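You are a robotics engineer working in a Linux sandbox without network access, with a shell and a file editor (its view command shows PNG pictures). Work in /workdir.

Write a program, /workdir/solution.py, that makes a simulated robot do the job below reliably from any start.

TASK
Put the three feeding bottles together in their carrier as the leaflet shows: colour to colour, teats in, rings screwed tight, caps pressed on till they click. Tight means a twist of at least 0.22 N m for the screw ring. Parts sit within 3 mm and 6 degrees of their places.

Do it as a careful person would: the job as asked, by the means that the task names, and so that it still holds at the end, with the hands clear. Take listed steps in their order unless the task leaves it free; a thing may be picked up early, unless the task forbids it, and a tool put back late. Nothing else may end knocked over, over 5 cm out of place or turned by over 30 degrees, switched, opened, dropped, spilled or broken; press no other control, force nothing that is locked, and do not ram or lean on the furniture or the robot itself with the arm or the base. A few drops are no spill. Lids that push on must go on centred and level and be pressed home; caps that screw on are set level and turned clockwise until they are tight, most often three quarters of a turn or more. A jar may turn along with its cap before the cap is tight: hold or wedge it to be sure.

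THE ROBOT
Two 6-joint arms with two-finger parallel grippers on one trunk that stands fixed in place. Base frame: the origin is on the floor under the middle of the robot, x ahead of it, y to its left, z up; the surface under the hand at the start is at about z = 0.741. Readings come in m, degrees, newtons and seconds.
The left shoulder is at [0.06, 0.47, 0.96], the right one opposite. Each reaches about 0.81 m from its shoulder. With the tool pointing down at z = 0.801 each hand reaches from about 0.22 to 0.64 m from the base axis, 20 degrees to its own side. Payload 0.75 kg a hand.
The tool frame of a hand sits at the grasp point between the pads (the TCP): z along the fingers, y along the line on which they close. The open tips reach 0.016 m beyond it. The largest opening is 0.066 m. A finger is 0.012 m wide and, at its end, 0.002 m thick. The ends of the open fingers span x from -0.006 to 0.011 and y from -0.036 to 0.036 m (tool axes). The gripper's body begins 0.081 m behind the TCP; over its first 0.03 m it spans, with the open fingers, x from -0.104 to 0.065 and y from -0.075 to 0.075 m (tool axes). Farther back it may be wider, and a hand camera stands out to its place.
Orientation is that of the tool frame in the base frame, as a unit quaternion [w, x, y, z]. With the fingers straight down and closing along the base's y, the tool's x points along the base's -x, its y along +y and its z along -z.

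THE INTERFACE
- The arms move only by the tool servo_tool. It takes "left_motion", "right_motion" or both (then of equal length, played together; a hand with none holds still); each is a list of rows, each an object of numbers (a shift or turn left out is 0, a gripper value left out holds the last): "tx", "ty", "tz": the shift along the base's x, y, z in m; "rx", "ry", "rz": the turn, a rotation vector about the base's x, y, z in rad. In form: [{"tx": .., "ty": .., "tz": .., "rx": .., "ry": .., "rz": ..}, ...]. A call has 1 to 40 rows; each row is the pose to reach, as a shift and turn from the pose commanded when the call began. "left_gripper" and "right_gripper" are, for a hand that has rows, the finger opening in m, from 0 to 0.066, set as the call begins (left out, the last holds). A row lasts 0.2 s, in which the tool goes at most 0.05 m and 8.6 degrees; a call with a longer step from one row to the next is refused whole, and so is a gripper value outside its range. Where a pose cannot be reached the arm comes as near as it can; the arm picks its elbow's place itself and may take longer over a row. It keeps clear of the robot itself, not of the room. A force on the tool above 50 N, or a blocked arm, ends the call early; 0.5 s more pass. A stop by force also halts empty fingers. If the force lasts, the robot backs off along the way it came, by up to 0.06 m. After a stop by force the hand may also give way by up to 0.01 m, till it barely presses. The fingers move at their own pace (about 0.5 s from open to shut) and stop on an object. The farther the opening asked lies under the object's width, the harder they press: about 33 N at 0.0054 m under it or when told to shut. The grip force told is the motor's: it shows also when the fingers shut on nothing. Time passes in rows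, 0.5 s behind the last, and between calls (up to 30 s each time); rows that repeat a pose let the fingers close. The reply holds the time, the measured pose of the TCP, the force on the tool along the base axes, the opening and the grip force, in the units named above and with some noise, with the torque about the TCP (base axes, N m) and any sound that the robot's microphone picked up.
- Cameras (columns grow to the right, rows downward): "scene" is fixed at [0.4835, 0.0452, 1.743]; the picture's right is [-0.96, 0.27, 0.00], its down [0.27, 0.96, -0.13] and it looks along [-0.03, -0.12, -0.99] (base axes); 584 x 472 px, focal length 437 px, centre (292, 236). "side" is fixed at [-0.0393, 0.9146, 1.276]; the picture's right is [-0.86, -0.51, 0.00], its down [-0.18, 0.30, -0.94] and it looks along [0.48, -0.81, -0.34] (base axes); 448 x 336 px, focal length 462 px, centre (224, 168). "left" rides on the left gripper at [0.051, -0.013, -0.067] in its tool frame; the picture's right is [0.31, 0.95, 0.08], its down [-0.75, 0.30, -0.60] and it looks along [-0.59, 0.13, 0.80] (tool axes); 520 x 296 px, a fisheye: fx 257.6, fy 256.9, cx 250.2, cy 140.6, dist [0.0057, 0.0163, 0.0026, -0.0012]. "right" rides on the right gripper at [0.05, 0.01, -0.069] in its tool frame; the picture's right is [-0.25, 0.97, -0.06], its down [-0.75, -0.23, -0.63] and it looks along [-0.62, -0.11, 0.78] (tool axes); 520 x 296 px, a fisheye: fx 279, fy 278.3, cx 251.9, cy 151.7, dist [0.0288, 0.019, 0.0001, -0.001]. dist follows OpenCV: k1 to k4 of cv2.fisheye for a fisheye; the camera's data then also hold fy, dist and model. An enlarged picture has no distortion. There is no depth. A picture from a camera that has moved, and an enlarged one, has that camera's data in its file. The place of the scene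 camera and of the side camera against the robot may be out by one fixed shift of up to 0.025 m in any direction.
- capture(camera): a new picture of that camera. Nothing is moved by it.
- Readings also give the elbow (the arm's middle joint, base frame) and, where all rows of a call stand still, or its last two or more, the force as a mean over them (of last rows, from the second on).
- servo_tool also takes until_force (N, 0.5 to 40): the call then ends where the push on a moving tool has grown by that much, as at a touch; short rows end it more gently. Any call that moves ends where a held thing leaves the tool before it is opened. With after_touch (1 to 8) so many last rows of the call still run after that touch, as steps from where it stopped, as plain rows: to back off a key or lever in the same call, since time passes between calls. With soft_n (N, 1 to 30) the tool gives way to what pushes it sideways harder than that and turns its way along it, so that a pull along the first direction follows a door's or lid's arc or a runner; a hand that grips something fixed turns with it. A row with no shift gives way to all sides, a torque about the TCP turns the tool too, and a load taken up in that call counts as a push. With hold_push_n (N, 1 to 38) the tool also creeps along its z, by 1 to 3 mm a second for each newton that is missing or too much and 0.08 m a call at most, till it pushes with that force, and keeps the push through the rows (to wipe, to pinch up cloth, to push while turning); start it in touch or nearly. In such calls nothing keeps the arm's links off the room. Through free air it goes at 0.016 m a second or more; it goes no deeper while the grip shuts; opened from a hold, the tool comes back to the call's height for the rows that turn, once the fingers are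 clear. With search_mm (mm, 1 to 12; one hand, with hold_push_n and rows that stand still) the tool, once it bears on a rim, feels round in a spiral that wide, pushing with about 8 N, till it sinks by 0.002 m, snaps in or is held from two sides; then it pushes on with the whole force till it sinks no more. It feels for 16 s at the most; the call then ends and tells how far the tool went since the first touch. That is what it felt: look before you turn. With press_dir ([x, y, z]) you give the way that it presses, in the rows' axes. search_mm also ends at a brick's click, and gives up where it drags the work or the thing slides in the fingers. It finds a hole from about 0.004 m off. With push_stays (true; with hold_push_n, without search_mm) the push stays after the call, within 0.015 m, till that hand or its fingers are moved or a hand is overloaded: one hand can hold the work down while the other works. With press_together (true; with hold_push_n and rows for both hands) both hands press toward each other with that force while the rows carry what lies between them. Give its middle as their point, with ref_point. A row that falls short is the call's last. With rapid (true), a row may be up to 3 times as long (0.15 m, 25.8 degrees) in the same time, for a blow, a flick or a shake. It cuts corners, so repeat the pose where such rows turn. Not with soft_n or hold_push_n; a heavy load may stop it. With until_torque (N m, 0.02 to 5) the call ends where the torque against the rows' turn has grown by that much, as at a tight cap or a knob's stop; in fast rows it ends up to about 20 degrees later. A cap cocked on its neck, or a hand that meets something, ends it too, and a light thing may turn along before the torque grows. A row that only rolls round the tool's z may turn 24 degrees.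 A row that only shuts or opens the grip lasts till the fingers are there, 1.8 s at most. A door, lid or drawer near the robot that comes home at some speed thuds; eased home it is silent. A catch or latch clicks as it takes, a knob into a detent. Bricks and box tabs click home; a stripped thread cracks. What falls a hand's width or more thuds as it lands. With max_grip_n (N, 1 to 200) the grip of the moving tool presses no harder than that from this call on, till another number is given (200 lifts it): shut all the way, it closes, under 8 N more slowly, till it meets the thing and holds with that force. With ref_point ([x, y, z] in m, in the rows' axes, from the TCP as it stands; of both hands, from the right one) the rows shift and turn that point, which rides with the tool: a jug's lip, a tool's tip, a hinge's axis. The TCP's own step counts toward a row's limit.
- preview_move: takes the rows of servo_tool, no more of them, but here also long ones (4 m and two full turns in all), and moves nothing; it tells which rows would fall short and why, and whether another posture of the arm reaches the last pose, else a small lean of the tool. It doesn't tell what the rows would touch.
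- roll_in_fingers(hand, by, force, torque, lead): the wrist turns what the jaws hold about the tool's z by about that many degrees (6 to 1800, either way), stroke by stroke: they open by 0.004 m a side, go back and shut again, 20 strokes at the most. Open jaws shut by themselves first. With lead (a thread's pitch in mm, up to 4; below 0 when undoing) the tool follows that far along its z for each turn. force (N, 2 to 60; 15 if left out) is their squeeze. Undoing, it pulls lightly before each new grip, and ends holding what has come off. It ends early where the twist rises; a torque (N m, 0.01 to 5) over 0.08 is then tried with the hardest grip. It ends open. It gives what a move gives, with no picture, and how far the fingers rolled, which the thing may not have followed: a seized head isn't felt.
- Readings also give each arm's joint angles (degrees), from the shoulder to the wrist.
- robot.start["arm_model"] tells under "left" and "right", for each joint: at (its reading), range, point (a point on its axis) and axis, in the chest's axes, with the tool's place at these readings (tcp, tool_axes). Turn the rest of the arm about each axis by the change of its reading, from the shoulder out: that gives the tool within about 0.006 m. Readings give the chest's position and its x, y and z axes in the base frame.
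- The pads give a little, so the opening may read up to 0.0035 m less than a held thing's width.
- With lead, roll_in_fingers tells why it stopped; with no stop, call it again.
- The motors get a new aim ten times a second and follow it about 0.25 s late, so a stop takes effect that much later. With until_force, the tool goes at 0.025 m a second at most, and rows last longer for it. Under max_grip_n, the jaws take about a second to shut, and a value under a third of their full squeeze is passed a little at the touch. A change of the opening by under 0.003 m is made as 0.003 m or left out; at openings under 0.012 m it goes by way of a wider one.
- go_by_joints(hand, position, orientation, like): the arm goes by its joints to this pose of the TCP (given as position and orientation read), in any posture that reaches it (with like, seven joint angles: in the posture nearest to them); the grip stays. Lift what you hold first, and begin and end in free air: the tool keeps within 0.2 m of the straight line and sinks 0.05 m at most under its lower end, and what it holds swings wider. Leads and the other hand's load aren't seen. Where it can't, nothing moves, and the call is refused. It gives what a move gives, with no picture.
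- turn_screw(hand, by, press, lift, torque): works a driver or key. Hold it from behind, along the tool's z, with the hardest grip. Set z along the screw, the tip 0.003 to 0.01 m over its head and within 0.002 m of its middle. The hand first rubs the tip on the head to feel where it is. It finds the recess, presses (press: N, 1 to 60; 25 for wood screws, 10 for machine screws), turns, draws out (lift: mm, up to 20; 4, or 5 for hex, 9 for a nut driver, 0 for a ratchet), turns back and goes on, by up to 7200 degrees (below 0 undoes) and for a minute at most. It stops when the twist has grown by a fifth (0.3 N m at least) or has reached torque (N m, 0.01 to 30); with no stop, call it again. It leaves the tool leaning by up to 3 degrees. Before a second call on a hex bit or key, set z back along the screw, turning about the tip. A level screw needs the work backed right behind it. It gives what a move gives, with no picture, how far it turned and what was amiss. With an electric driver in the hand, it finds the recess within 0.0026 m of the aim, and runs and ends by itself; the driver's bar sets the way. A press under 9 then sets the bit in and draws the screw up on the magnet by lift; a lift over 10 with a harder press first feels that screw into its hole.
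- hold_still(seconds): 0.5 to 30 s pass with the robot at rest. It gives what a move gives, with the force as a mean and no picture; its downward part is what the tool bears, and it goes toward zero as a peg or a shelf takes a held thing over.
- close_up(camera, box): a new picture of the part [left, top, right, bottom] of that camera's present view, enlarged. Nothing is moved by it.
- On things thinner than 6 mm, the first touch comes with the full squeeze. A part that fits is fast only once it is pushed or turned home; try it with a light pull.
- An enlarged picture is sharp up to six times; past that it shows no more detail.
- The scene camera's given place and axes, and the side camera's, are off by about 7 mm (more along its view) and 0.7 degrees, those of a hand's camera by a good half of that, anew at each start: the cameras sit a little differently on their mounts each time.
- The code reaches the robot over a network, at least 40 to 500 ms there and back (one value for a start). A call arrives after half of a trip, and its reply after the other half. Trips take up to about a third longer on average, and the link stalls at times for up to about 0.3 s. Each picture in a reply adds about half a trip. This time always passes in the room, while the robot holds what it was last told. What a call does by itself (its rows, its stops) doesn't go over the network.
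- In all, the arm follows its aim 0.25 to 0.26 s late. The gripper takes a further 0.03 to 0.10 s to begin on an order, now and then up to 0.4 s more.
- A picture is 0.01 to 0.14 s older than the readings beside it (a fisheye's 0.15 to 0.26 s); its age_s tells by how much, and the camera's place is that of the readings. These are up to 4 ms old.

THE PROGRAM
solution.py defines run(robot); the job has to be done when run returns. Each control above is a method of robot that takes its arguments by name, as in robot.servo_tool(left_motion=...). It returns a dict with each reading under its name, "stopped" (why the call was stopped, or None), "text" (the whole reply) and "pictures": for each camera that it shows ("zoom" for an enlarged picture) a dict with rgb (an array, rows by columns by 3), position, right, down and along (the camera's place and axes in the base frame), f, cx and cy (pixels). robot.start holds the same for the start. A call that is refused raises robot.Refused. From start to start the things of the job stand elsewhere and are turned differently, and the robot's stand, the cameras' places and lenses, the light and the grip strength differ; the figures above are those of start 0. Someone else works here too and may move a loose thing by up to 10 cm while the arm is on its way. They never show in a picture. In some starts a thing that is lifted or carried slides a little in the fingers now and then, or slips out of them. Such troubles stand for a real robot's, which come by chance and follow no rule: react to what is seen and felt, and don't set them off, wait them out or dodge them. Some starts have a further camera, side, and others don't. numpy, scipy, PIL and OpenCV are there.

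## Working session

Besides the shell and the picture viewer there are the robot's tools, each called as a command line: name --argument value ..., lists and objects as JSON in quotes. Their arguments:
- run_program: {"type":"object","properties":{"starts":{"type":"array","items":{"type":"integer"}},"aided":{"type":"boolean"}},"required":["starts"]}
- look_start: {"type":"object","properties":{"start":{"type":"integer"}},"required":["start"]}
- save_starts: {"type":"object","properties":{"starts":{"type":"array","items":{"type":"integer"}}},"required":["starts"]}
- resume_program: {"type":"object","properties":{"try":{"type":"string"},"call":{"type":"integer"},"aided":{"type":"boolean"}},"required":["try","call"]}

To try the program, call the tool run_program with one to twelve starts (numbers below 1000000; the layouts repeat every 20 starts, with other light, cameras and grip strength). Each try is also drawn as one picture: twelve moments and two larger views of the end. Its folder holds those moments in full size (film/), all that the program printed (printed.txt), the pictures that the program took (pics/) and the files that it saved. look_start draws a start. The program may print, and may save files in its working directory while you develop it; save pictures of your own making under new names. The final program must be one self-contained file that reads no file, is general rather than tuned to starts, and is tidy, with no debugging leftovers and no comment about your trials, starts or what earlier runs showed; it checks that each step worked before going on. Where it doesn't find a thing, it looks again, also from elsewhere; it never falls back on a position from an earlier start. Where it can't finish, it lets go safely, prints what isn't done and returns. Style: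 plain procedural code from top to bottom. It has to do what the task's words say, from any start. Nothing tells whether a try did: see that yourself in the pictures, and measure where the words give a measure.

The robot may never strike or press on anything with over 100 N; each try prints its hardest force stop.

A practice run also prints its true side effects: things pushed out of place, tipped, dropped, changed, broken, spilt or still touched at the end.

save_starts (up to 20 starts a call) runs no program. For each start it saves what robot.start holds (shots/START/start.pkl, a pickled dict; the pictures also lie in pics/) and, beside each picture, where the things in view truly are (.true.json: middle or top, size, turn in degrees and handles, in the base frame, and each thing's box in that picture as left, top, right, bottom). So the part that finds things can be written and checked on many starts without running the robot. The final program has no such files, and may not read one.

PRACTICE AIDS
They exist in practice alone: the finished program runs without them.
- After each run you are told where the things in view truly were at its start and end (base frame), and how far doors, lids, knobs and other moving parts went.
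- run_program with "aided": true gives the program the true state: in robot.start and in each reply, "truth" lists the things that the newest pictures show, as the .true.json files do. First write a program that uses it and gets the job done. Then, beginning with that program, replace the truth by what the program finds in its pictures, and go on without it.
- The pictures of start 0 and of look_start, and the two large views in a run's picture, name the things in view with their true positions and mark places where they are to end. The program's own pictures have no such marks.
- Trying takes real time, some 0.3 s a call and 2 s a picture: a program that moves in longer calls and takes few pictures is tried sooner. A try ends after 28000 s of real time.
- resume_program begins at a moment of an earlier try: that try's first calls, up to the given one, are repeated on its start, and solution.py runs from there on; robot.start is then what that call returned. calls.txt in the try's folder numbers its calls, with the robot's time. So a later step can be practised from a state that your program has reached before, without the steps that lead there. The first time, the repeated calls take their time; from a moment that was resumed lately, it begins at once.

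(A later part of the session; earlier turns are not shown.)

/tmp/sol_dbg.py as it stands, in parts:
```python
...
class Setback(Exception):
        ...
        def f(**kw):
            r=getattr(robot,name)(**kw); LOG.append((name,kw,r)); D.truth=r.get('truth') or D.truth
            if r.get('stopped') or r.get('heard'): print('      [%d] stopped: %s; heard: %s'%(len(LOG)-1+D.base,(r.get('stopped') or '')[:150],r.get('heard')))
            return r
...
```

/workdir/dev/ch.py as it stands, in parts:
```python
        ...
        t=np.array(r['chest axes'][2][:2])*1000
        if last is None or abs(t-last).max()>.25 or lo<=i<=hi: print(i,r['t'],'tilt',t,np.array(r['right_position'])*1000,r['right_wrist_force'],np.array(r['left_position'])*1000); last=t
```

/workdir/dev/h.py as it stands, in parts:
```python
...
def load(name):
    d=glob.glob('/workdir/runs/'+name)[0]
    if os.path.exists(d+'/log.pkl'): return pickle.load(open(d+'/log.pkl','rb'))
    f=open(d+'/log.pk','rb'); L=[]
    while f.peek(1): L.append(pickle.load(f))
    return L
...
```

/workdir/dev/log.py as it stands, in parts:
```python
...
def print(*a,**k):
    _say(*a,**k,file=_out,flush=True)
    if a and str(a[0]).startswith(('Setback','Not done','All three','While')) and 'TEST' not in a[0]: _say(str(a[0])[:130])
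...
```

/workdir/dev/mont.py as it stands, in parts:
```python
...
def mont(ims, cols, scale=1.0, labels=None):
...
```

View /workdir/v/a.png

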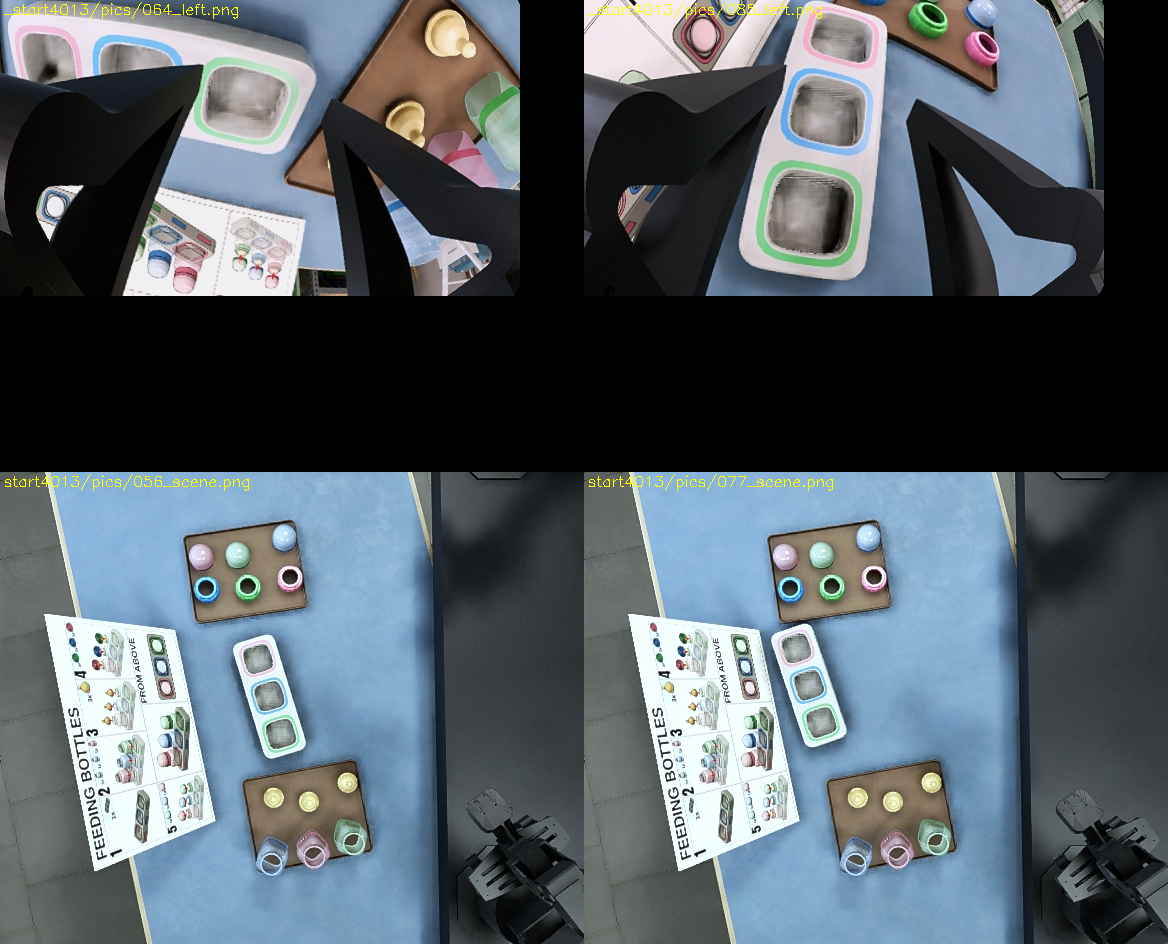

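run_program --starts '[4021,4049,4070,4092,4114,4137,4156,4160,4183,4205,4227,4258]'

```text
start 4021: the program ran to its end; ended at 1511 s after 831 calls; force stops 0; side effects: none; picture: runs/070_start4021/film.png
truly, at the start (base frame, m): bottle carrier middle [0.569, -0.157, 0.766], turned -97.0 degrees; feeding bottle middle [0.625, 0.15, 0.8], turned 70.0 degrees; bottle teat middle [0.478, 0.07, 0.773], turned 131.0 degrees; feeding bottle middle [0.551, 0.192, 0.8], turned -163.0 degrees; bottle teat middle [0.529, 0.069, 0.773], turned 18.0 degrees; feeding bottle middle [0.463, 0.193, 0.8], turned -171.0 degrees; bottle teat middle [0.608, 0.068, 0.773], turned -70.0 degrees; screw ring middle [0.474, -0.374, 0.762], turned -138.0 degrees; teat cap middle [0.429, -0.445, 0.771], turned -156.0 degrees; screw ring middle [0.404, -0.344, 0.762], turned 164.0 degrees; teat cap middle [0.5, -0.492, 0.771], turned -81.0 degrees; screw ring middle [0.538, -0.403, 0.762], turned 31.0 degrees; teat cap middle [0.377, -0.413, 0.771], turned 74.0 degrees; bottle drying tray middle [0.547, 0.121, 0.754], turned -95.0 degrees; ring drying tray middle [0.464, -0.423, 0.754], turned -115.0 degrees
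truly, at the end (base frame, m): bottle carrier middle [0.282, 0.001, 0.766], turned -87.0 degrees; feeding bottle middle [0.278, 0.079, 0.804], turned 2.0 degrees; bottle teat middle [0.278, 0.078, 0.867], turned 117.0 degrees; feeding bottle middle [0.282, 0.001, 0.804], turned -179.0 degrees; bottle teat middle [0.281, 0.0, 0.867], turned -16.0 degrees; feeding bottle middle [0.285, -0.077, 0.804], turned -177.0 degrees; bottle teat middle [0.286, -0.078, 0.867], turned -112.0 degrees; screw ring middle [0.278, 0.079, 0.854], turned 17.0 degrees; teat cap middle [0.278, 0.079, 0.877], turned 97.0 degrees; screw ring middle [0.282, 0.001, 0.854], turned 91.0 degrees; teat cap middle [0.282, 0.001, 0.877], turned -13.0 degrees; screw ring middle [0.285, -0.077, 0.854], turned -67.0 degrees; teat cap middle [0.285, -0.077, 0.877], turned 162.0 degrees; ring drying tray middle [0.464, -0.423, 0.754], turned -115.0 degrees
Setback: the blue bottle isn't where it was
All three bottles are put together.

start 4049: the program ran to its end; ended at 1298 s after 782 calls; force stops 0; side effects: none; picture: runs/070_start4049/film.png
truly, at the start (base frame, m): bottle carrier middle [0.561, 0.066, 0.761], turned -122.0 degrees; feeding bottle middle [0.522, 0.383, 0.795], turned 50.0 degrees; bottle teat middle [0.441, 0.291, 0.768], turned 110.0 degrees; feeding bottle middle [0.458, 0.351, 0.795], turned -151.0 degrees; bottle teat middle [0.533, 0.285, 0.768], turned -176.0 degrees; feeding bottle middle [0.603, 0.355, 0.795], turned -69.0 degrees; bottle teat middle [0.622, 0.281, 0.768], turned 147.0 degrees; screw ring middle [0.637, -0.083, 0.758], turned 5.0 degrees; teat cap middle [0.491, -0.263, 0.766], turned 98.0 degrees; screw ring middle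 [0.54, -0.143, 0.758], turned 124.0 degrees; teat cap middle [0.557, -0.22, 0.766], turned -86.0 degrees; screw ring middle [0.464, -0.168, 0.758], turned 75.0 degrees; teat cap middle [0.66, -0.182, 0.766], turned 163.0 degrees; bottle drying tray middle [0.53, 0.324, 0.75], turned -87.0 degrees; ring drying tray middle [0.558, -0.172, 0.75], turned -76.0 degrees
truly, at the end (base frame, m): bottle carrier middle [0.297, -0.006, 0.761], turned -107.0 degrees; feeding bottle middle [0.319, 0.066, 0.798], turned -17.0 degrees; bottle teat middle [0.276, -0.077, 0.86], turned 60.0 degrees; feeding bottle middle [0.297, -0.005, 0.798], turned 72.0 degrees; bottle teat middle [0.318, 0.066, 0.86], turned 149.0 degrees; feeding bottle middle [0.275, -0.078, 0.798], turned 162.0 degrees; bottle teat middle [0.298, -0.005, 0.86], turned 96.0 degrees; screw ring middle [0.319, 0.066, 0.846], turned -36.0 degrees; teat cap middle [0.319, 0.066, 0.869], turned 170.0 degrees; screw ring middle [0.297, -0.005, 0.846], turned 102.0 degrees; teat cap middle [0.297, -0.005, 0.869], turned -58.0 degrees; screw ring middle [0.275, -0.078, 0.846], turned 23.0 degrees; teat cap middle [0.275, -0.078, 0.869], turned -171.0 degrees
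All three bottles are put together.

start 4070: the program ran to its end; ended at 1378 s after 688 calls; force stops 0; side effects: none; picture: runs/070_start4070/film.png
truly, at the start (base frame, m): bottle carrier middle [0.574, 0.055, 0.75], turned -114.0 degrees; feeding bottle middle [0.479, 0.374, 0.784], turned -44.0 degrees; bottle teat middle [0.465, 0.258, 0.757], turned -127.0 degrees; feeding bottle middle [0.63, 0.354, 0.784], turned 92.0 degrees; bottle teat middle [0.531, 0.277, 0.757], turned -15.0 degrees; feeding bottle middle [0.56, 0.371, 0.784], turned -136.0 degrees; bottle teat middle [0.616, 0.281, 0.757], turned 52.0 degrees; screw ring middle [0.634, -0.166, 0.747], turned 8.0 degrees; teat cap middle [0.543, -0.22, 0.755], turned 98.0 degrees; screw ring middle [0.531, -0.143, 0.747], turned 152.0 degrees; teat cap middle [0.468, -0.224, 0.755], turned -41.0 degrees; screw ring middle [0.463, -0.154, 0.747], turned -170.0 degrees; teat cap middle [0.634, -0.242, 0.755], turned 46.0 degrees; bottle drying tray middle [0.547, 0.324, 0.738], turned -91.0 degrees; ring drying tray middle [0.549, -0.193, 0.738], turned -96.0 degrees
truly, at the end (base frame, m): bottle carrier middle [0.33, -0.022, 0.75], turned -135.0 degrees; feeding bottle middle [0.384, 0.032, 0.788], turned -47.0 degrees; bottle teat middle [0.384, 0.032, 0.851], turned 125.0 degrees; feeding bottle middle [0.33, -0.023, 0.788], turned -46.0 degrees; bottle teat middle [0.276, -0.077, 0.851], turned -76.0 degrees; feeding bottle middle [0.275, -0.076, 0.788], turned 134.0 degrees; bottle teat middle [0.33, -0.023, 0.851], turned 16.0 degrees; screw ring middle [0.384, 0.032, 0.837], turned 163.0 degrees; teat cap middle [0.384, 0.032, 0.86], turned 142.0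 degrees; screw ring middle [0.33, -0.023, 0.837], turned -66.0 degrees; teat cap middle [0.33, -0.023, 0.86], turned -11.0 degrees; screw ring middle [0.275, -0.076, 0.837], turned -20.0 degrees; teat cap middle [0.275, -0.076, 0.86], turned 90.0 degrees
All three bottles are put together.

start 4092: the program ran to its end; ended at 1686 s after 794 calls; force stops 0; side effects: none; picture: runs/070_start4092/film.png
truly, at the start (base frame, m): bottle carrier middle [0.508, 0.025, 0.752], turned 175.0 degrees; feeding bottle middle [0.573, 0.355, 0.784], turned 158.0 degrees; bottle teat middle [0.422, 0.221, 0.759], turned -142.0 degrees; feeding bottle middle [0.411, 0.335, 0.784], turned -49.0 degrees; bottle teat middle [0.488, 0.22, 0.759], turned 114.0 degrees; feeding bottle middle [0.503, 0.335, 0.784], turned 144.0 degrees; bottle teat middle [0.585, 0.261, 0.759], turned -87.0 degrees; screw ring middle [0.464, -0.17, 0.749], turned 174.0 degrees; teat cap middle [0.538, -0.275, 0.757], turned -84.0 degrees; screw ring middle [0.547, -0.186, 0.749], turned -14.0 degrees; teat cap middle [0.642, -0.293, 0.757], turned -174.0 degrees; screw ring middle [0.639, -0.166, 0.749], turned -158.0 degrees; teat cap middle [0.482, -0.257, 0.757], turned -82.0 degrees; ring drying tray middle [0.557, -0.23, 0.741], turned -88.0 degrees; bottle drying tray middle [0.505, 0.281, 0.741], turned -85.0 degrees
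truly, at the end (base frame, m): bottle carrier middle [0.324, 0.016, 0.752], turned 124.0 degrees; feeding bottle middle [0.365, -0.045, 0.788], turned -148.0 degrees; bottle teat middle [0.365, -0.044, 0.848], turned 176.0 degrees; feeding bottle middle [0.324, 0.016, 0.788], turned -58.0 degrees; bottle teat middle [0.323, 0.016, 0.848], turned 73.0 degrees; feeding bottle middle [0.283, 0.077, 0.788], turned -148.0 degrees; bottle teat middle [0.283, 0.077, 0.848], turned -131.0 degrees; screw ring middle [0.365, -0.045, 0.835], turned 82.0 degrees; teat cap middle [0.365, -0.045, 0.857], turned -46.0 degrees; screw ring middle [0.324, 0.016, 0.835], turned -77.0 degrees; teat cap middle [0.324, 0.016, 0.857], turned -139.0 degrees; screw ring middle [0.283, 0.077, 0.835], turned 110.0 degrees; teat cap middle [0.283, 0.077, 0.857], turned 4.0 degrees; bottle drying tray middle [0.505, 0.282, 0.741], turned -85.0 degrees
Setback: the green bottle isn't where it was
All three bottles are put together.

start 4114: the program ran to its end; ended at 1287 s after 706 calls; force stops 0; side effects: none; picture: runs/070_start4114/film.png
truly, at the start (base frame, m): bottle carrier middle [0.517, -0.069, 0.765], turned 153.0 degrees; feeding bottle middle [0.562, 0.187, 0.798], turned -118.0 degrees; bottle teat middle [0.452, 0.136, 0.772], turned 121.0 degrees; feeding bottle middle [0.474, 0.205, 0.798], turned 42.0 degrees; bottle teat middle [0.519, 0.101, 0.772], turned -20.0 degrees; feeding bottle middle [0.647, 0.157, 0.798], turned 146.0 degrees; bottle teat middle [0.615, 0.098, 0.772], turned 129.0 degrees; screw ring middle [0.443, -0.305, 0.762], turned -111.0 degrees; teat cap middle [0.439, -0.378, 0.77], turned -164.0 degrees; screw ring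 middle [0.522, -0.29, 0.762], turned -51.0 degrees; teat cap middle [0.535, -0.391, 0.77], turned -161.0 degrees; screw ring middle [0.593, -0.31, 0.762], turned 49.0 degrees; teat cap middle [0.598, -0.399, 0.77], turned -159.0 degrees; hand towel middle [0.544, 0.805, 1.157], its own corners [[0.544, 0.638, 1.014], [0.558, 0.963, 1.014], [0.541, 0.973, 1.016], [0.534, 0.651, 1.016]], 9% lying open; ring drying tray middle [0.521, -0.339, 0.754], turned -91.0 degrees
truly, at the end (base frame, m): bottle carrier middle [0.312, 0.016, 0.765], turned 123.0 degrees; feeding bottle middle [0.353, -0.047, 0.802], turned -149.0 degrees; bottle teat middle [0.271, 0.079, 0.863], turned 86.0 degrees; feeding bottle middle [0.312, 0.016, 0.802], turned 32.0 degrees; bottle teat middle [0.353, -0.046, 0.863], turned -32.0 degrees; feeding bottle middle [0.271, 0.079, 0.802], turned 31.0 degrees; bottle teat middle [0.312, 0.015, 0.863], turned 87.0 degrees; screw ring middle [0.353, -0.047, 0.85], turned 42.0 degrees; teat cap middle [0.353, -0.047, 0.873], turned -132.0 degrees; screw ring middle [0.313, 0.016, 0.85], turned -150.0 degrees; teat cap middle [0.313, 0.016, 0.873], turned -40.0 degrees; screw ring middle [0.271, 0.079, 0.85], turned -134.0 degrees; teat cap middle [0.271, 0.079, 0.873], turned -112.0 degrees; ring drying tray middle [0.519, -0.339, 0.754], turned -91.0 degrees
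All three bottles are put together.

start 4137: the program ran to its end; ended at 1372 s after 759 calls; force stops 0; side effects: none; picture: runs/070_start4137/film.png
truly, at the start (base frame, m): bottle carrier middle [0.562, -0.027, 0.767], turned 152.0 degrees; feeding bottle middle [0.615, 0.257, 0.801], turned 83.0 degrees; bottle teat middle [0.52, 0.192, 0.774], turned -128.0 degrees; feeding bottle middle [0.54, 0.261, 0.801], turned 24.0 degrees; bottle teat middle [0.585, 0.157, 0.774], turned 96.0 degrees; feeding bottle middle [0.706, 0.192, 0.801], turned -147.0 degrees; bottle teat middle [0.644, 0.122, 0.774], turned -67.0 degrees; screw ring middle [0.451, -0.268, 0.763], turned -154.0 degrees; teat cap middle [0.521, -0.347, 0.772], turned 157.0 degrees; screw ring middle [0.582, -0.258, 0.763], turned -36.0 degrees; teat cap middle [0.44, -0.381, 0.772], turned 71.0 degrees; screw ring middle [0.519, -0.261, 0.763], turned -44.0 degrees; teat cap middle [0.589, -0.359, 0.772], turned 160.0 degrees; ring drying tray middle [0.521, -0.308, 0.755], turned -87.0 degrees; bottle drying tray middle [0.609, 0.189, 0.755], turned -109.0 degrees
truly, at the end (base frame, m): bottle carrier middle [0.323, 0.017, 0.767], turned 118.0 degrees; feeding bottle middle [0.36, -0.052, 0.806], turned 28.0 degrees; bottle teat middle [0.323, 0.018, 0.869], turned -164.0 degrees; feeding bottle middle [0.323, 0.017, 0.806], turned 26.0 degrees; bottle teat middle [0.287, 0.087, 0.869], turned 72.0 degrees; feeding bottle middle [0.286, 0.086, 0.806], turned 118.0 degrees; bottle teat middle [0.36, -0.052, 0.869], turned -96.0 degrees; screw ring middle [0.36, -0.052, 0.856], turned -72.0 degrees; teat cap middle [0.36, -0.052, 0.879], turned -159.0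 degrees; screw ring middle [0.323, 0.017, 0.855], turned 86.0 degrees; teat cap middle [0.323, 0.017, 0.879], turned 55.0 degrees; screw ring middle [0.286, 0.086, 0.855], turned 21.0 degrees; teat cap middle [0.286, 0.086, 0.879], turned 163.0 degrees; ring drying tray middle [0.521, -0.308, 0.755], turned -87.0 degrees
All three bottles are put together.

start 4156: the simulator could not run this start; take another

start 4160: the program ran to its end; ended at 1568 s after 788 calls; force stops 0; side effects: none; picture: runs/070_start4160/film.png
truly, at the start (base frame, m): bottle carrier middle [0.491, -0.104, 0.758], turned 100.0 degrees; feeding bottle middle [0.442, 0.232, 0.791], turned -113.0 degrees; bottle teat middle [0.444, 0.133, 0.765], turned -44.0 degrees; feeding bottle middle [0.611, 0.227, 0.791], turned 16.0 degrees; bottle teat middle [0.539, 0.132, 0.765], turned -121.0 degrees; feeding bottle middle [0.531, 0.218, 0.791], turned -9.0 degrees; bottle teat middle [0.61, 0.153, 0.765], turned 26.0 degrees; screw ring middle [0.416, -0.263, 0.755], turned 132.0 degrees; teat cap middle [0.459, -0.381, 0.763], turned 7.0 degrees; screw ring middle [0.577, -0.342, 0.755], turned -103.0 degrees; teat cap middle [0.565, -0.402, 0.763], turned 146.0 degrees; screw ring middle [0.485, -0.295, 0.755], turned 118.0 degrees; teat cap middle [0.391, -0.347, 0.763], turned 66.0 degrees; bottle drying tray middle [0.524, 0.169, 0.747], turned -86.0 degrees; ring drying tray middle [0.488, -0.348, 0.747], turned -107.0 degrees
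truly, at the end (base frame, m): bottle carrier middle [0.286, 0.005, 0.758], turned 100.0 degrees; feeding bottle middle [0.299, -0.068, 0.795], turned 99.0 degrees; bottle teat middle [0.273, 0.079, 0.855], turned -66.0 degrees; feeding bottle middle [0.286, 0.004, 0.795], turned -80.0 degrees; bottle teat middle [0.3, -0.068, 0.855], turned -141.0 degrees; feeding bottle middle [0.273, 0.079, 0.795], turned -81.0 degrees; screw ring middle [0.299, -0.068, 0.842], turned 95.0 degrees; teat cap middle [0.299, -0.068, 0.865], turned 60.0 degrees; screw ring middle [0.286, 0.004, 0.842], turned -116.0 degrees; teat cap middle [0.286, 0.004, 0.865], turned -130.0 degrees; screw ring middle [0.273, 0.079, 0.842], turned 77.0 degrees; teat cap middle [0.273, 0.079, 0.865], turned -8.0 degrees; ring drying tray middle [0.488, -0.348, 0.747], turned -107.0 degrees
All three bottles are put together.

start 4183: the program ran to its end; ended at 1236 s after 700 calls; force stops 0; side effects: none; picture: runs/070_start4183/film.png
truly, at the start (base frame, m): bottle carrier middle [0.55, 0.026, 0.753], turned 40.0 degrees; feeding bottle middle [0.433, 0.304, 0.788], turned -177.0 degrees; bottle teat middle [0.458, 0.212, 0.76], turned 135.0 degrees; feeding bottle middle [0.569, 0.358, 0.788], turned 140.0 degrees; bottle teat middle [0.509, 0.23, 0.76], turned -129.0 degrees; feeding bottle middle [0.499, 0.334, 0.788], turned -106.0 degrees; bottle teat middle [0.581, 0.244, 0.76], turned 12.0 degrees; screw ring middle [0.6, -0.12, 0.749], turned -9.0 degrees; teat cap middle [0.629, -0.206, 0.758], turned 177.0 degrees; screw ring middle [0.539, -0.153, 0.749], turned -100.0 degrees; teat cap middle [0.486, -0.265, 0.758], turned 164.0 degrees; screw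 ring middle [0.444, -0.194, 0.749], turned 137.0 degrees; teat cap middle [0.579, -0.259, 0.758], turned -79.0 degrees; ring drying tray middle [0.551, -0.209, 0.741], turned -67.0 degrees; bottle drying tray middle [0.509, 0.288, 0.741], turned -78.0 degrees
truly, at the end (base frame, m): bottle carrier middle [0.341, -0.013, 0.753], turned 53.0 degrees; feeding bottle middle [0.293, -0.075, 0.792], turned 142.0 degrees; feeding bottle middle [0.34, -0.013, 0.792], turned 142.0 degrees; bottle teat middle [0.339, -0.013, 0.856], turned -166.0 degrees; feeding bottle middle [0.388, 0.05, 0.792], turned 51.0 degrees; bottle teat middle [0.387, 0.05, 0.856], turned -2.0 degrees; screw ring middle [0.293, -0.075, 0.842], turned 102.0 degrees; teat cap middle [0.293, -0.075, 0.866], turned -143.0 degrees; screw ring middle [0.34, -0.013, 0.842], turned -17.0 degrees; teat cap middle [0.34, -0.013, 0.866], turned -170.0 degrees; screw ring middle [0.388, 0.05, 0.842], turned -113.0 degrees; teat cap middle [0.388, 0.05, 0.866], turned -130.0 degrees; bottle drying tray middle [0.509, 0.288, 0.741], turned -78.0 degrees
All three bottles are put together.

start 4205: the program ran to its end; ended at 1358 s after 808 calls; force stops 0; side effects: none; picture: runs/070_start4205/film.png
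truly, at the start (base frame, m): bottle carrier middle [0.582, -0.055, 0.749], turned -59.0 degrees; feeding bottle middle [0.557, 0.258, 0.783], turned 116.0 degrees; bottle teat middle [0.489, 0.169, 0.756], turned 3.0 degrees; feeding bottle middle [0.493, 0.231, 0.783], turned 166.0 degrees; bottle teat middle [0.555, 0.145, 0.756], turned 30.0 degrees; feeding bottle middle [0.636, 0.236, 0.783], turned 7.0 degrees; bottle teat middle [0.636, 0.161, 0.756], turned 103.0 degrees; screw ring middle [0.585, -0.319, 0.745], turned -129.0 degrees; teat cap middle [0.488, -0.36, 0.754], turned -105.0 degrees; screw ring middle [0.419, -0.297, 0.745], turned -119.0 degrees; teat cap middle [0.566, -0.381, 0.754], turned 71.0 degrees; screw ring middle [0.487, -0.298, 0.745], turned 25.0 degrees; teat cap middle [0.411, -0.36, 0.754], turned 32.0 degrees; ring drying tray middle [0.488, -0.338, 0.737], turned -103.0 degrees; bottle drying tray middle [0.564, 0.203, 0.737], turned -92.0 degrees
truly, at the end (base frame, m): bottle carrier middle [0.307, 0.021, 0.749], turned -62.0 degrees; feeding bottle middle [0.27, 0.09, 0.787], turned 26.0 degrees; bottle teat middle [0.308, 0.022, 0.851], turned -46.0 degrees; feeding bottle middle [0.307, 0.021, 0.787], turned 116.0 degrees; feeding bottle middle [0.344, -0.048, 0.787], turned -64.0 degrees; bottle teat middle [0.343, -0.047, 0.851], turned 67.0 degrees; screw ring middle [0.27, 0.09, 0.837], turned -170.0 degrees; teat cap middle [0.27, 0.09, 0.861], turned -35.0 degrees; screw ring middle [0.307, 0.021, 0.837], turned -140.0 degrees; teat cap middle [0.307, 0.021, 0.861], turned 157.0 degrees; screw ring middle [0.344, -0.048, 0.837], turned -30.0 degrees; teat cap middle [0.344, -0.048, 0.861], turned 102.0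 degrees; ring drying tray middle [0.488, -0.338, 0.737], turned -103.0 degrees
Setback: the carrier isn't where it was
All three bottles are put together.

start 4227: the program ran to its end; ended at 1365 s after 802 calls; force stops 0; side effects: none; picture: runs/070_start4227/film.png
truly, at the start (base frame, m): bottle carrier middle [0.515, 0.003, 0.767], turned -68.0 degrees; feeding bottle middle [0.585, 0.352, 0.803], turned 73.0 degrees; bottle teat middle [0.401, 0.26, 0.774], turned -144.0 degrees; feeding bottle middle [0.505, 0.356, 0.803], turned -46.0 degrees; bottle teat middle [0.484, 0.273, 0.774], turned -100.0 degrees; feeding bottle middle [0.416, 0.37, 0.803], turned -40.0 degrees; bottle teat middle [0.561, 0.284, 0.774], turned 88.0 degrees; screw ring middle [0.468, -0.2, 0.763], turned 123.0 degrees; teat cap middle [0.538, -0.285, 0.772], turned -162.0 degrees; screw ring middle [0.623, -0.205, 0.763], turned 112.0 degrees; teat cap middle [0.463, -0.271, 0.772], turned 175.0 degrees; screw ring middle [0.556, -0.212, 0.763], turned -133.0 degrees; teat cap middle [0.619, -0.282, 0.772], turned -75.0 degrees; ring drying tray middle [0.555, -0.249, 0.754], turned -93.0 degrees; bottle drying tray middle [0.499, 0.319, 0.754], turned -94.0 degrees
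truly, at the end (base frame, m): bottle carrier middle [0.284, -0.001, 0.767], turned -77.0 degrees; feeding bottle middle [0.265, 0.079, 0.808], turned 11.0 degrees; bottle teat middle [0.284, -0.002, 0.875], turned -167.0 degrees; feeding bottle middle [0.285, -0.002, 0.808], turned -78.0 degrees; bottle teat middle [0.304, -0.082, 0.875], turned -151.0 degrees; feeding bottle middle [0.303, -0.082, 0.808], turned 11.0 degrees; screw ring middle [0.265, 0.079, 0.86], turned 62.0 degrees; teat cap middle [0.265, 0.079, 0.885], turned -106.0 degrees; screw ring middle [0.285, -0.002, 0.86], turned -7.0 degrees; teat cap middle [0.285, -0.002, 0.885], turned -126.0 degrees; screw ring middle [0.303, -0.082, 0.86], turned 109.0 degrees; teat cap middle [0.303, -0.082, 0.885], turned -48.0 degrees; bottle drying tray middle [0.499, 0.32, 0.754], turned -94.0 degrees
Setback: the green bottle sits askew
All three bottles are put together.

start 4258: the program ran to its end; ended at 1342 s after 798 calls; force stops 0; side effects: none; picture: runs/070_start4258/film.png
truly, at the start (base frame, m): bottle carrier middle [0.544, 0.118, 0.764], turned -15.0 degrees; feeding bottle middle [0.513, 0.361, 0.799], turned 5.0 degrees; bottle teat middle [0.439, 0.272, 0.77], turned -173.0 degrees; feeding bottle middle [0.581, 0.389, 0.799], turned -94.0 degrees; bottle teat middle [0.523, 0.26, 0.77], turned -8.0 degrees; feeding bottle middle [0.427, 0.359, 0.799], turned 14.0 degrees; bottle teat middle [0.602, 0.319, 0.77], turned 11.0 degrees; screw ring middle [0.462, -0.148, 0.76], turned 174.0 degrees; teat cap middle [0.641, -0.205, 0.768], turned 75.0 degrees; screw ring middle [0.614, -0.108, 0.76], turned -37.0 degrees; teat cap middle [0.491, -0.254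, 0.768], turned -155.0 degrees; screw ring middle [0.558, -0.14, 0.76], turned -102.0 degrees; teat cap middle [0.579, -0.234, 0.768], turned 45.0 degrees; ring drying tray middle [0.561, -0.169, 0.751], turned -77.0 degrees; bottle drying tray middle [0.528, 0.329, 0.751], turned -81.0 degrees
truly, at the end (base frame, m): bottle carrier middle [0.31, 0.016, 0.764], turned -64.0 degrees; feeding bottle middle [0.275, 0.088, 0.803], turned -65.0 degrees; bottle teat middle [0.31, 0.016, 0.868], turned 151.0 degrees; feeding bottle middle [0.31, 0.016, 0.803], turned -156.0 degrees; bottle teat middle [0.345, -0.056, 0.868], turned -38.0 degrees; feeding bottle middle [0.345, -0.055, 0.803], turned -64.0 degrees; bottle teat middle [0.274, 0.089, 0.868], turned -39.0 degrees; screw ring middle [0.275, 0.088, 0.854], turned 119.0 degrees; teat cap middle [0.275, 0.088, 0.878], turned 124.0 degrees; screw ring middle [0.31, 0.016, 0.854], turned -141.0 degrees; teat cap middle [0.31, 0.016, 0.878], turned 177.0 degrees; screw ring middle [0.345, -0.055, 0.854], turned 171.0 degrees; teat cap middle [0.345, -0.055, 0.878], turned 74.0 degrees; bottle drying tray middle [0.528, 0.328, 0.751], turned -81.0 degrees
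All three bottles are put together.
```

```bash
cd /workdir; cat dev/mont.py; ls runs/070_start4160/pics | tail -5; cat runs/070_start4160/pics/$(ls runs/070_start4160/pics | grep scene.json | tail -1); cat > dev/chk.py <<'E'
import sys,glob,json,cv2,numpy as np,os
# usage: chk.py out.png run:x,y ...   crops round the carrier: zoom after calibration (empty), last zoom (rings on), final film frame
rows=[]
def crop(f,p,half):
    j=json.load(open(f[:-4]+'.json')); im=cv2.imread(f)
    d=np.array(p)-j['position']; z=d@j['along']
    u=j['cx']+j['f']*(d@j['right'])/z; v=j['cy']+j['f']*(d@j['down'])/z; r=j['f']*half/z
    m=min(u,v,im.shape[1]-u,im.shape[0]-v)/r
    return m,(u,v,r),im
def cut(im,u,v,r,S=200):
    M=np.array([[S/2/r,0,S/2-u*S/2/r],[0,S/2/r,S/2-v*S/2/r]]); return cv2.warpAffine(im,M,(S,S),flags=cv2.INTER_CUBIC)
for a in sys.argv[2:]:
    run,xy=a.split(':'); x,y=map(float,xy.split(','))
    d=glob.glob('runs/*_start%s'%run)[-1]
    zs=sorted(glob.glob(d+'/pics/*_zoom.png'),key=lambda f:int(os.path.basename(f).split('_')[0]))
    ns=[int(os.path.basename(f).split('_')[0]) for f in zs]
    groups=np.split(np.array(zs),np.flatnonzero(np.diff(ns)>1)+1)
    tiles=[]
    for g in (groups[-3],groups[-1]):
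        m,(u,v,r),im=max((crop(f,[x,y,.83],.13) for f in g),key=lambda t:t[0]); tiles.append(cut(im,u,v,r))
    sc=sorted(glob.glob(d+'/pics/*_scene.png'))[0]
    m,(u,v,r),im0=crop(sc,[x,y,.83],.13); im=cv2.imread(sorted(glob.glob(d+'/film/*.png'))[-1]); k=im.shape[1]/im0.shape[1]
    tiles.append(cut(im,u*k,v*k,r*k))
    t=np.hstack(tiles); cv2.putText(t,run,(3,14),0,.5,(0,255,255),1); rows.append(t)
if len(rows)%2: rows.append(0*rows[0])
cv2.imwrite(sys.argv[1],np.vstack([np.hstack(rows[i:i+2]) for i in range(0,len(rows),2)]))
E
python3 dev/chk.py v/a.png 4013:.318,-.013 4021:.282,0 4049:.297,-.006 4070:.33,-.022 4092:.324,.016 4114:.312,.016 4137:.323,.017 4160:.286,.005 4183:.341,-.013 4205:.307,.021 4227:.284,0 4258:.31,.016
```

```text
import sys, cv2, numpy as np
def mont(ims, cols, scale=1.0, labels=None):
    ims=[cv2.resize(i,None,fx=scale,fy=scale,interpolation=cv2.INTER_AREA if scale<1 else cv2.INTER_CUBIC) if scale!=1 else i.copy() for i in ims]
    h=max(i.shape[0] for i in ims); w=max(i.shape[1] for i in ims)
    rows=(len(ims)+cols-1)//cols
    out=np.zeros((rows*h,cols*w,3),np.uint8)
    for k,i in enumerate(ims):
        if i.ndim==2: i=cv2.cvtColor(i,cv2.COLOR_GRAY2BGR)
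        if labels: cv2.putText(i,str(labels[k]),(3,14),cv2.FONT_HERSHEY_SIMPLEX,0.5,(0,255,255),1)
        out[(k//cols)*h:(k//cols)*h+i.shape[0],(k%cols)*w:(k%cols)*w+i.shape[1]]=i
    return out
if __name__=='__main__':
    out,cols,scale=sys.argv[1],int(sys.argv[2]),float(sys.argv[3])
    fs=sys.argv[4:]
    cv2.imwrite(out,mont([cv2.imread(f) for f in fs],cols,scale,[f[-28:] for f in fs]))
827_right.png
830_left.json
830_left.png
845_left.json
845_left.png
{"position": [0.5827, -0.186, 2.093], "right": [0.7861, 0.6182, 0.0], "down": [0.6131, -0.7796, -0.128], "along": [-0.0791, 0.1006, -0.9918], "f": 648.4, "cx": 292.0, "cy": 236.0, "age_s": 0.106}
```

View /workdir/v/a.png

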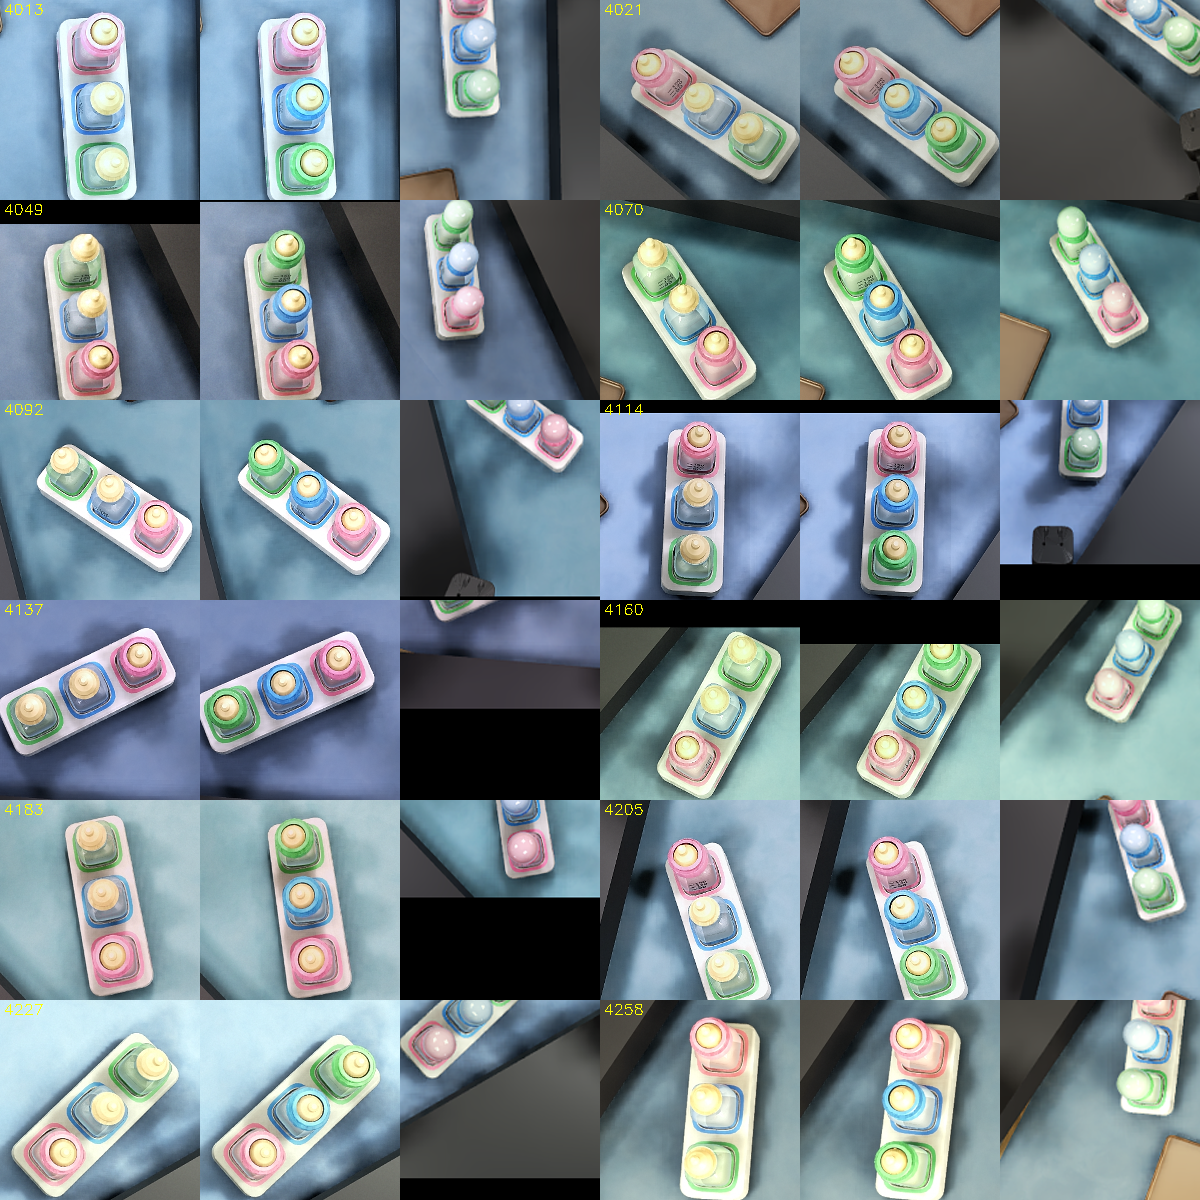

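```bash
cd /workdir && python3 - <<'E'
import glob,cv2,json,numpy as np
from dev.mont import mont
A="4013:.318,-.013 4021:.282,0 4049:.297,-.006 4070:.33,-.022 4092:.324,.016 4114:.312,.016 4137:.323,.017 4160:.286,.005 4183:.341,-.013 4205:.307,.021 4227:.284,0 4258:.31,.016".split()
ims=[];lab=[]
for a in A:
    run,xy=a.split(':'); x,y=map(float,xy.split(','))
    d=glob.glob('runs/*_start%s'%run)[-1]
    sc=sorted(glob.glob(d+'/pics/*_scene.png'))[-1]; j=json.load(open(sc[:-4]+'.json')); im0=cv2.imread(sc)
    im=cv2.imread(sorted(glob.glob(d+'/film/*.png'))[-1])
    k=im.shape[0]/im0.shape[0]
    p=np.array([x,y,.83])-j['position']; z=p@j['along']
    u=im.shape[1]/2+k*j['f']*(p@j['right'])/z; v=im.shape[0]/2+k*j['f']*(p@j['down'])/z; r=k*j['f']*.16/z; S=280
    ims.append(cv2.warpAffine(im,np.array([[S/2/r,0,S/2-u*S/2/r],[0,S/2/r,S/2-v*S/2/r]]),(S,S),flags=cv2.INTER_CUBIC)); lab.append(run)
cv2.imwrite('v/a.png',mont(ims,4,1,lab))
E
cmp solution.py runs/070_start4021/solution.py && cmp solution.py runs/069_start4013/solution.py && echo same; ls runs | tail -13 | tr '\n' ' '; grep -n '#\|print(' solution.py | cut -c1-170; grep -n 'open(\|pickle\|truth\|imread\|imwrite\|sleep' solution.py
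```

```text
same
068_start436 069_start4013 070_start4021 070_start4049 070_start4070 070_start4092 070_start4114 070_start4137 070_start4160 070_start4183 070_start4205 070_start4227 070_start4258 20:# The joints: how far each trails its command, how well the force reading tells that, and its sag per m of reach.
29:# Where the fingertips bear on a thing, in the tool's frame.
40:# ---------------------------------------------------------------- poses
108:# ---------------------------------------------------------------- arms
199:# ---------------------------------------------------------------- moving
304:# ---------------------------------------------------------------- shapes
422:# ---------------------------------------------------------------- pictures
518:# ---------------------------------------------------------------- fitting shapes to pictures
520:# Shares of an outline that lie on the picture's edges.
672:# ---------------------------------------------------------------- the table as the scene camera sees it
681:# The leans at which a part that has tumbled may come to rest.
891:# ---------------------------------------------------------------- calibration
979:# ---------------------------------------------------------------- room to move
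1113:# ---------------------------------------------------------------- where to grip and where to work
1116:# What a part is set on, and how far up that it comes to rest.
1123:# Where the fingertips may grip a thing: poses, their cost, the width there in mm and the steepest tilt in degrees.
1133:# The turns that leave a thing alike, how hard it is gripped, and the least gap at which it is still in the fingers.
1320:# ---------------------------------------------------------------- finding everything
1324:# Looks over the table with a hand: share of the way from the parts to the carrier, tilt out and aside, roll, range.
1487:# ---------------------------------------------------------------- picking and placing
1491:# Heights in mm over its place from which a part is lowered, at which it is looked at once more, and when it is down.
1493:# Between which of its heights, in mm, a part has to be held to be put on.
1825:# ---------------------------------------------------------------- screwing and pressing
1829:# Twists as the wrist reads them, which is about 0.04 N m more than the ring gets.
1929:# ---------------------------------------------------------------- the job
2005:            print(f"While clearing the {arm.side} hand: {setback}")
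2015:            print(f"Setback: {setback}")
2020:    print("Not done: " + ", ".join(undone) if undone else "All three bottles are put together.")
```

View /workdir/v/a.png

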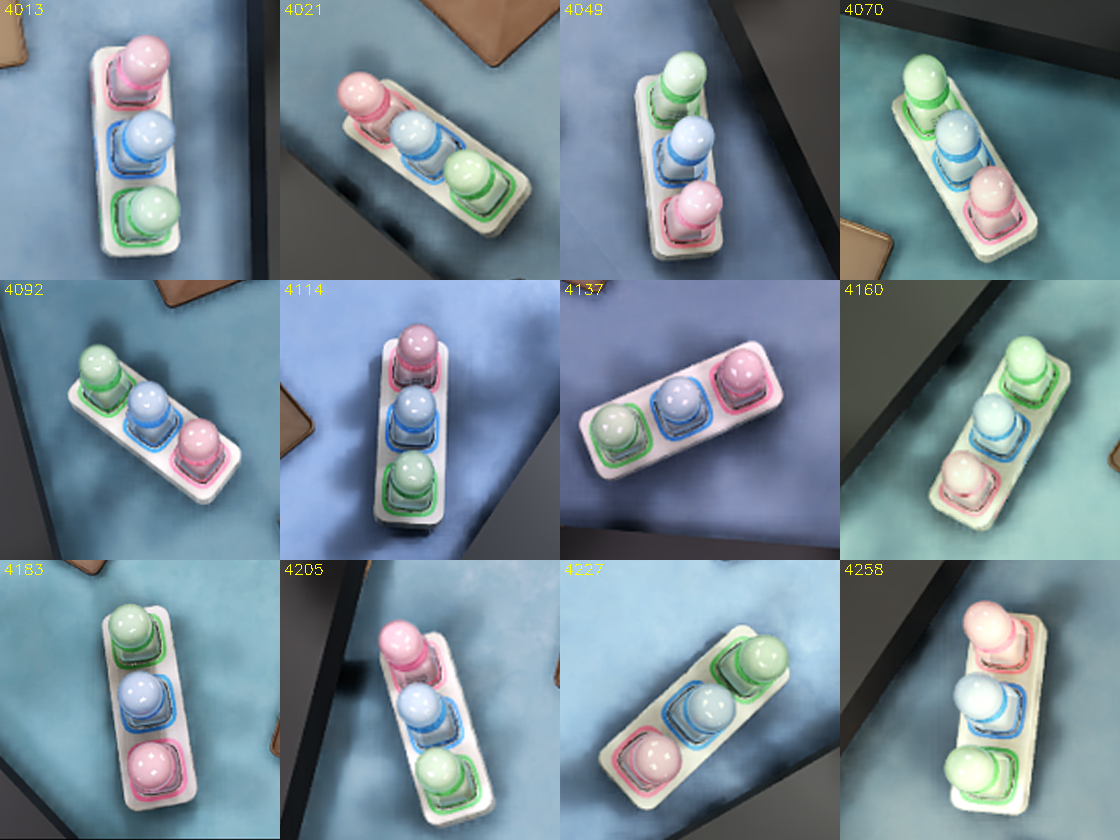

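```bash
cd /workdir && python3 - <<'E'
import glob,cv2,os
from dev.mont import mont
ims=[];lab=[]
for run in (4021,4092,4205,4227):
    fs=sorted(glob.glob('runs/070_start%d/pics/*_scene.png'%run)); print(run,[os.path.basename(f)[:3] for f in fs])
    for f in fs[-6:-2]:
        ims.append(cv2.resize(cv2.imread(f),(380,307),interpolation=cv2.INTER_AREA)); lab.append('%d %s'%(run,os.path.basename(f)[:3]))
cv2.imwrite('v/a.png',mont(ims,4,1,lab))
E
```

```text
4021 ['000', '004', '054', '077', '157', '466', '605', '746']
4092 ['000', '004', '059', '082', '193', '456', '591', '723']
4205 ['000', '004', '053', '076', '127', '452', '595', '727']
4227 ['000', '004', '054', '078', '221', '450', '591', '727']
```

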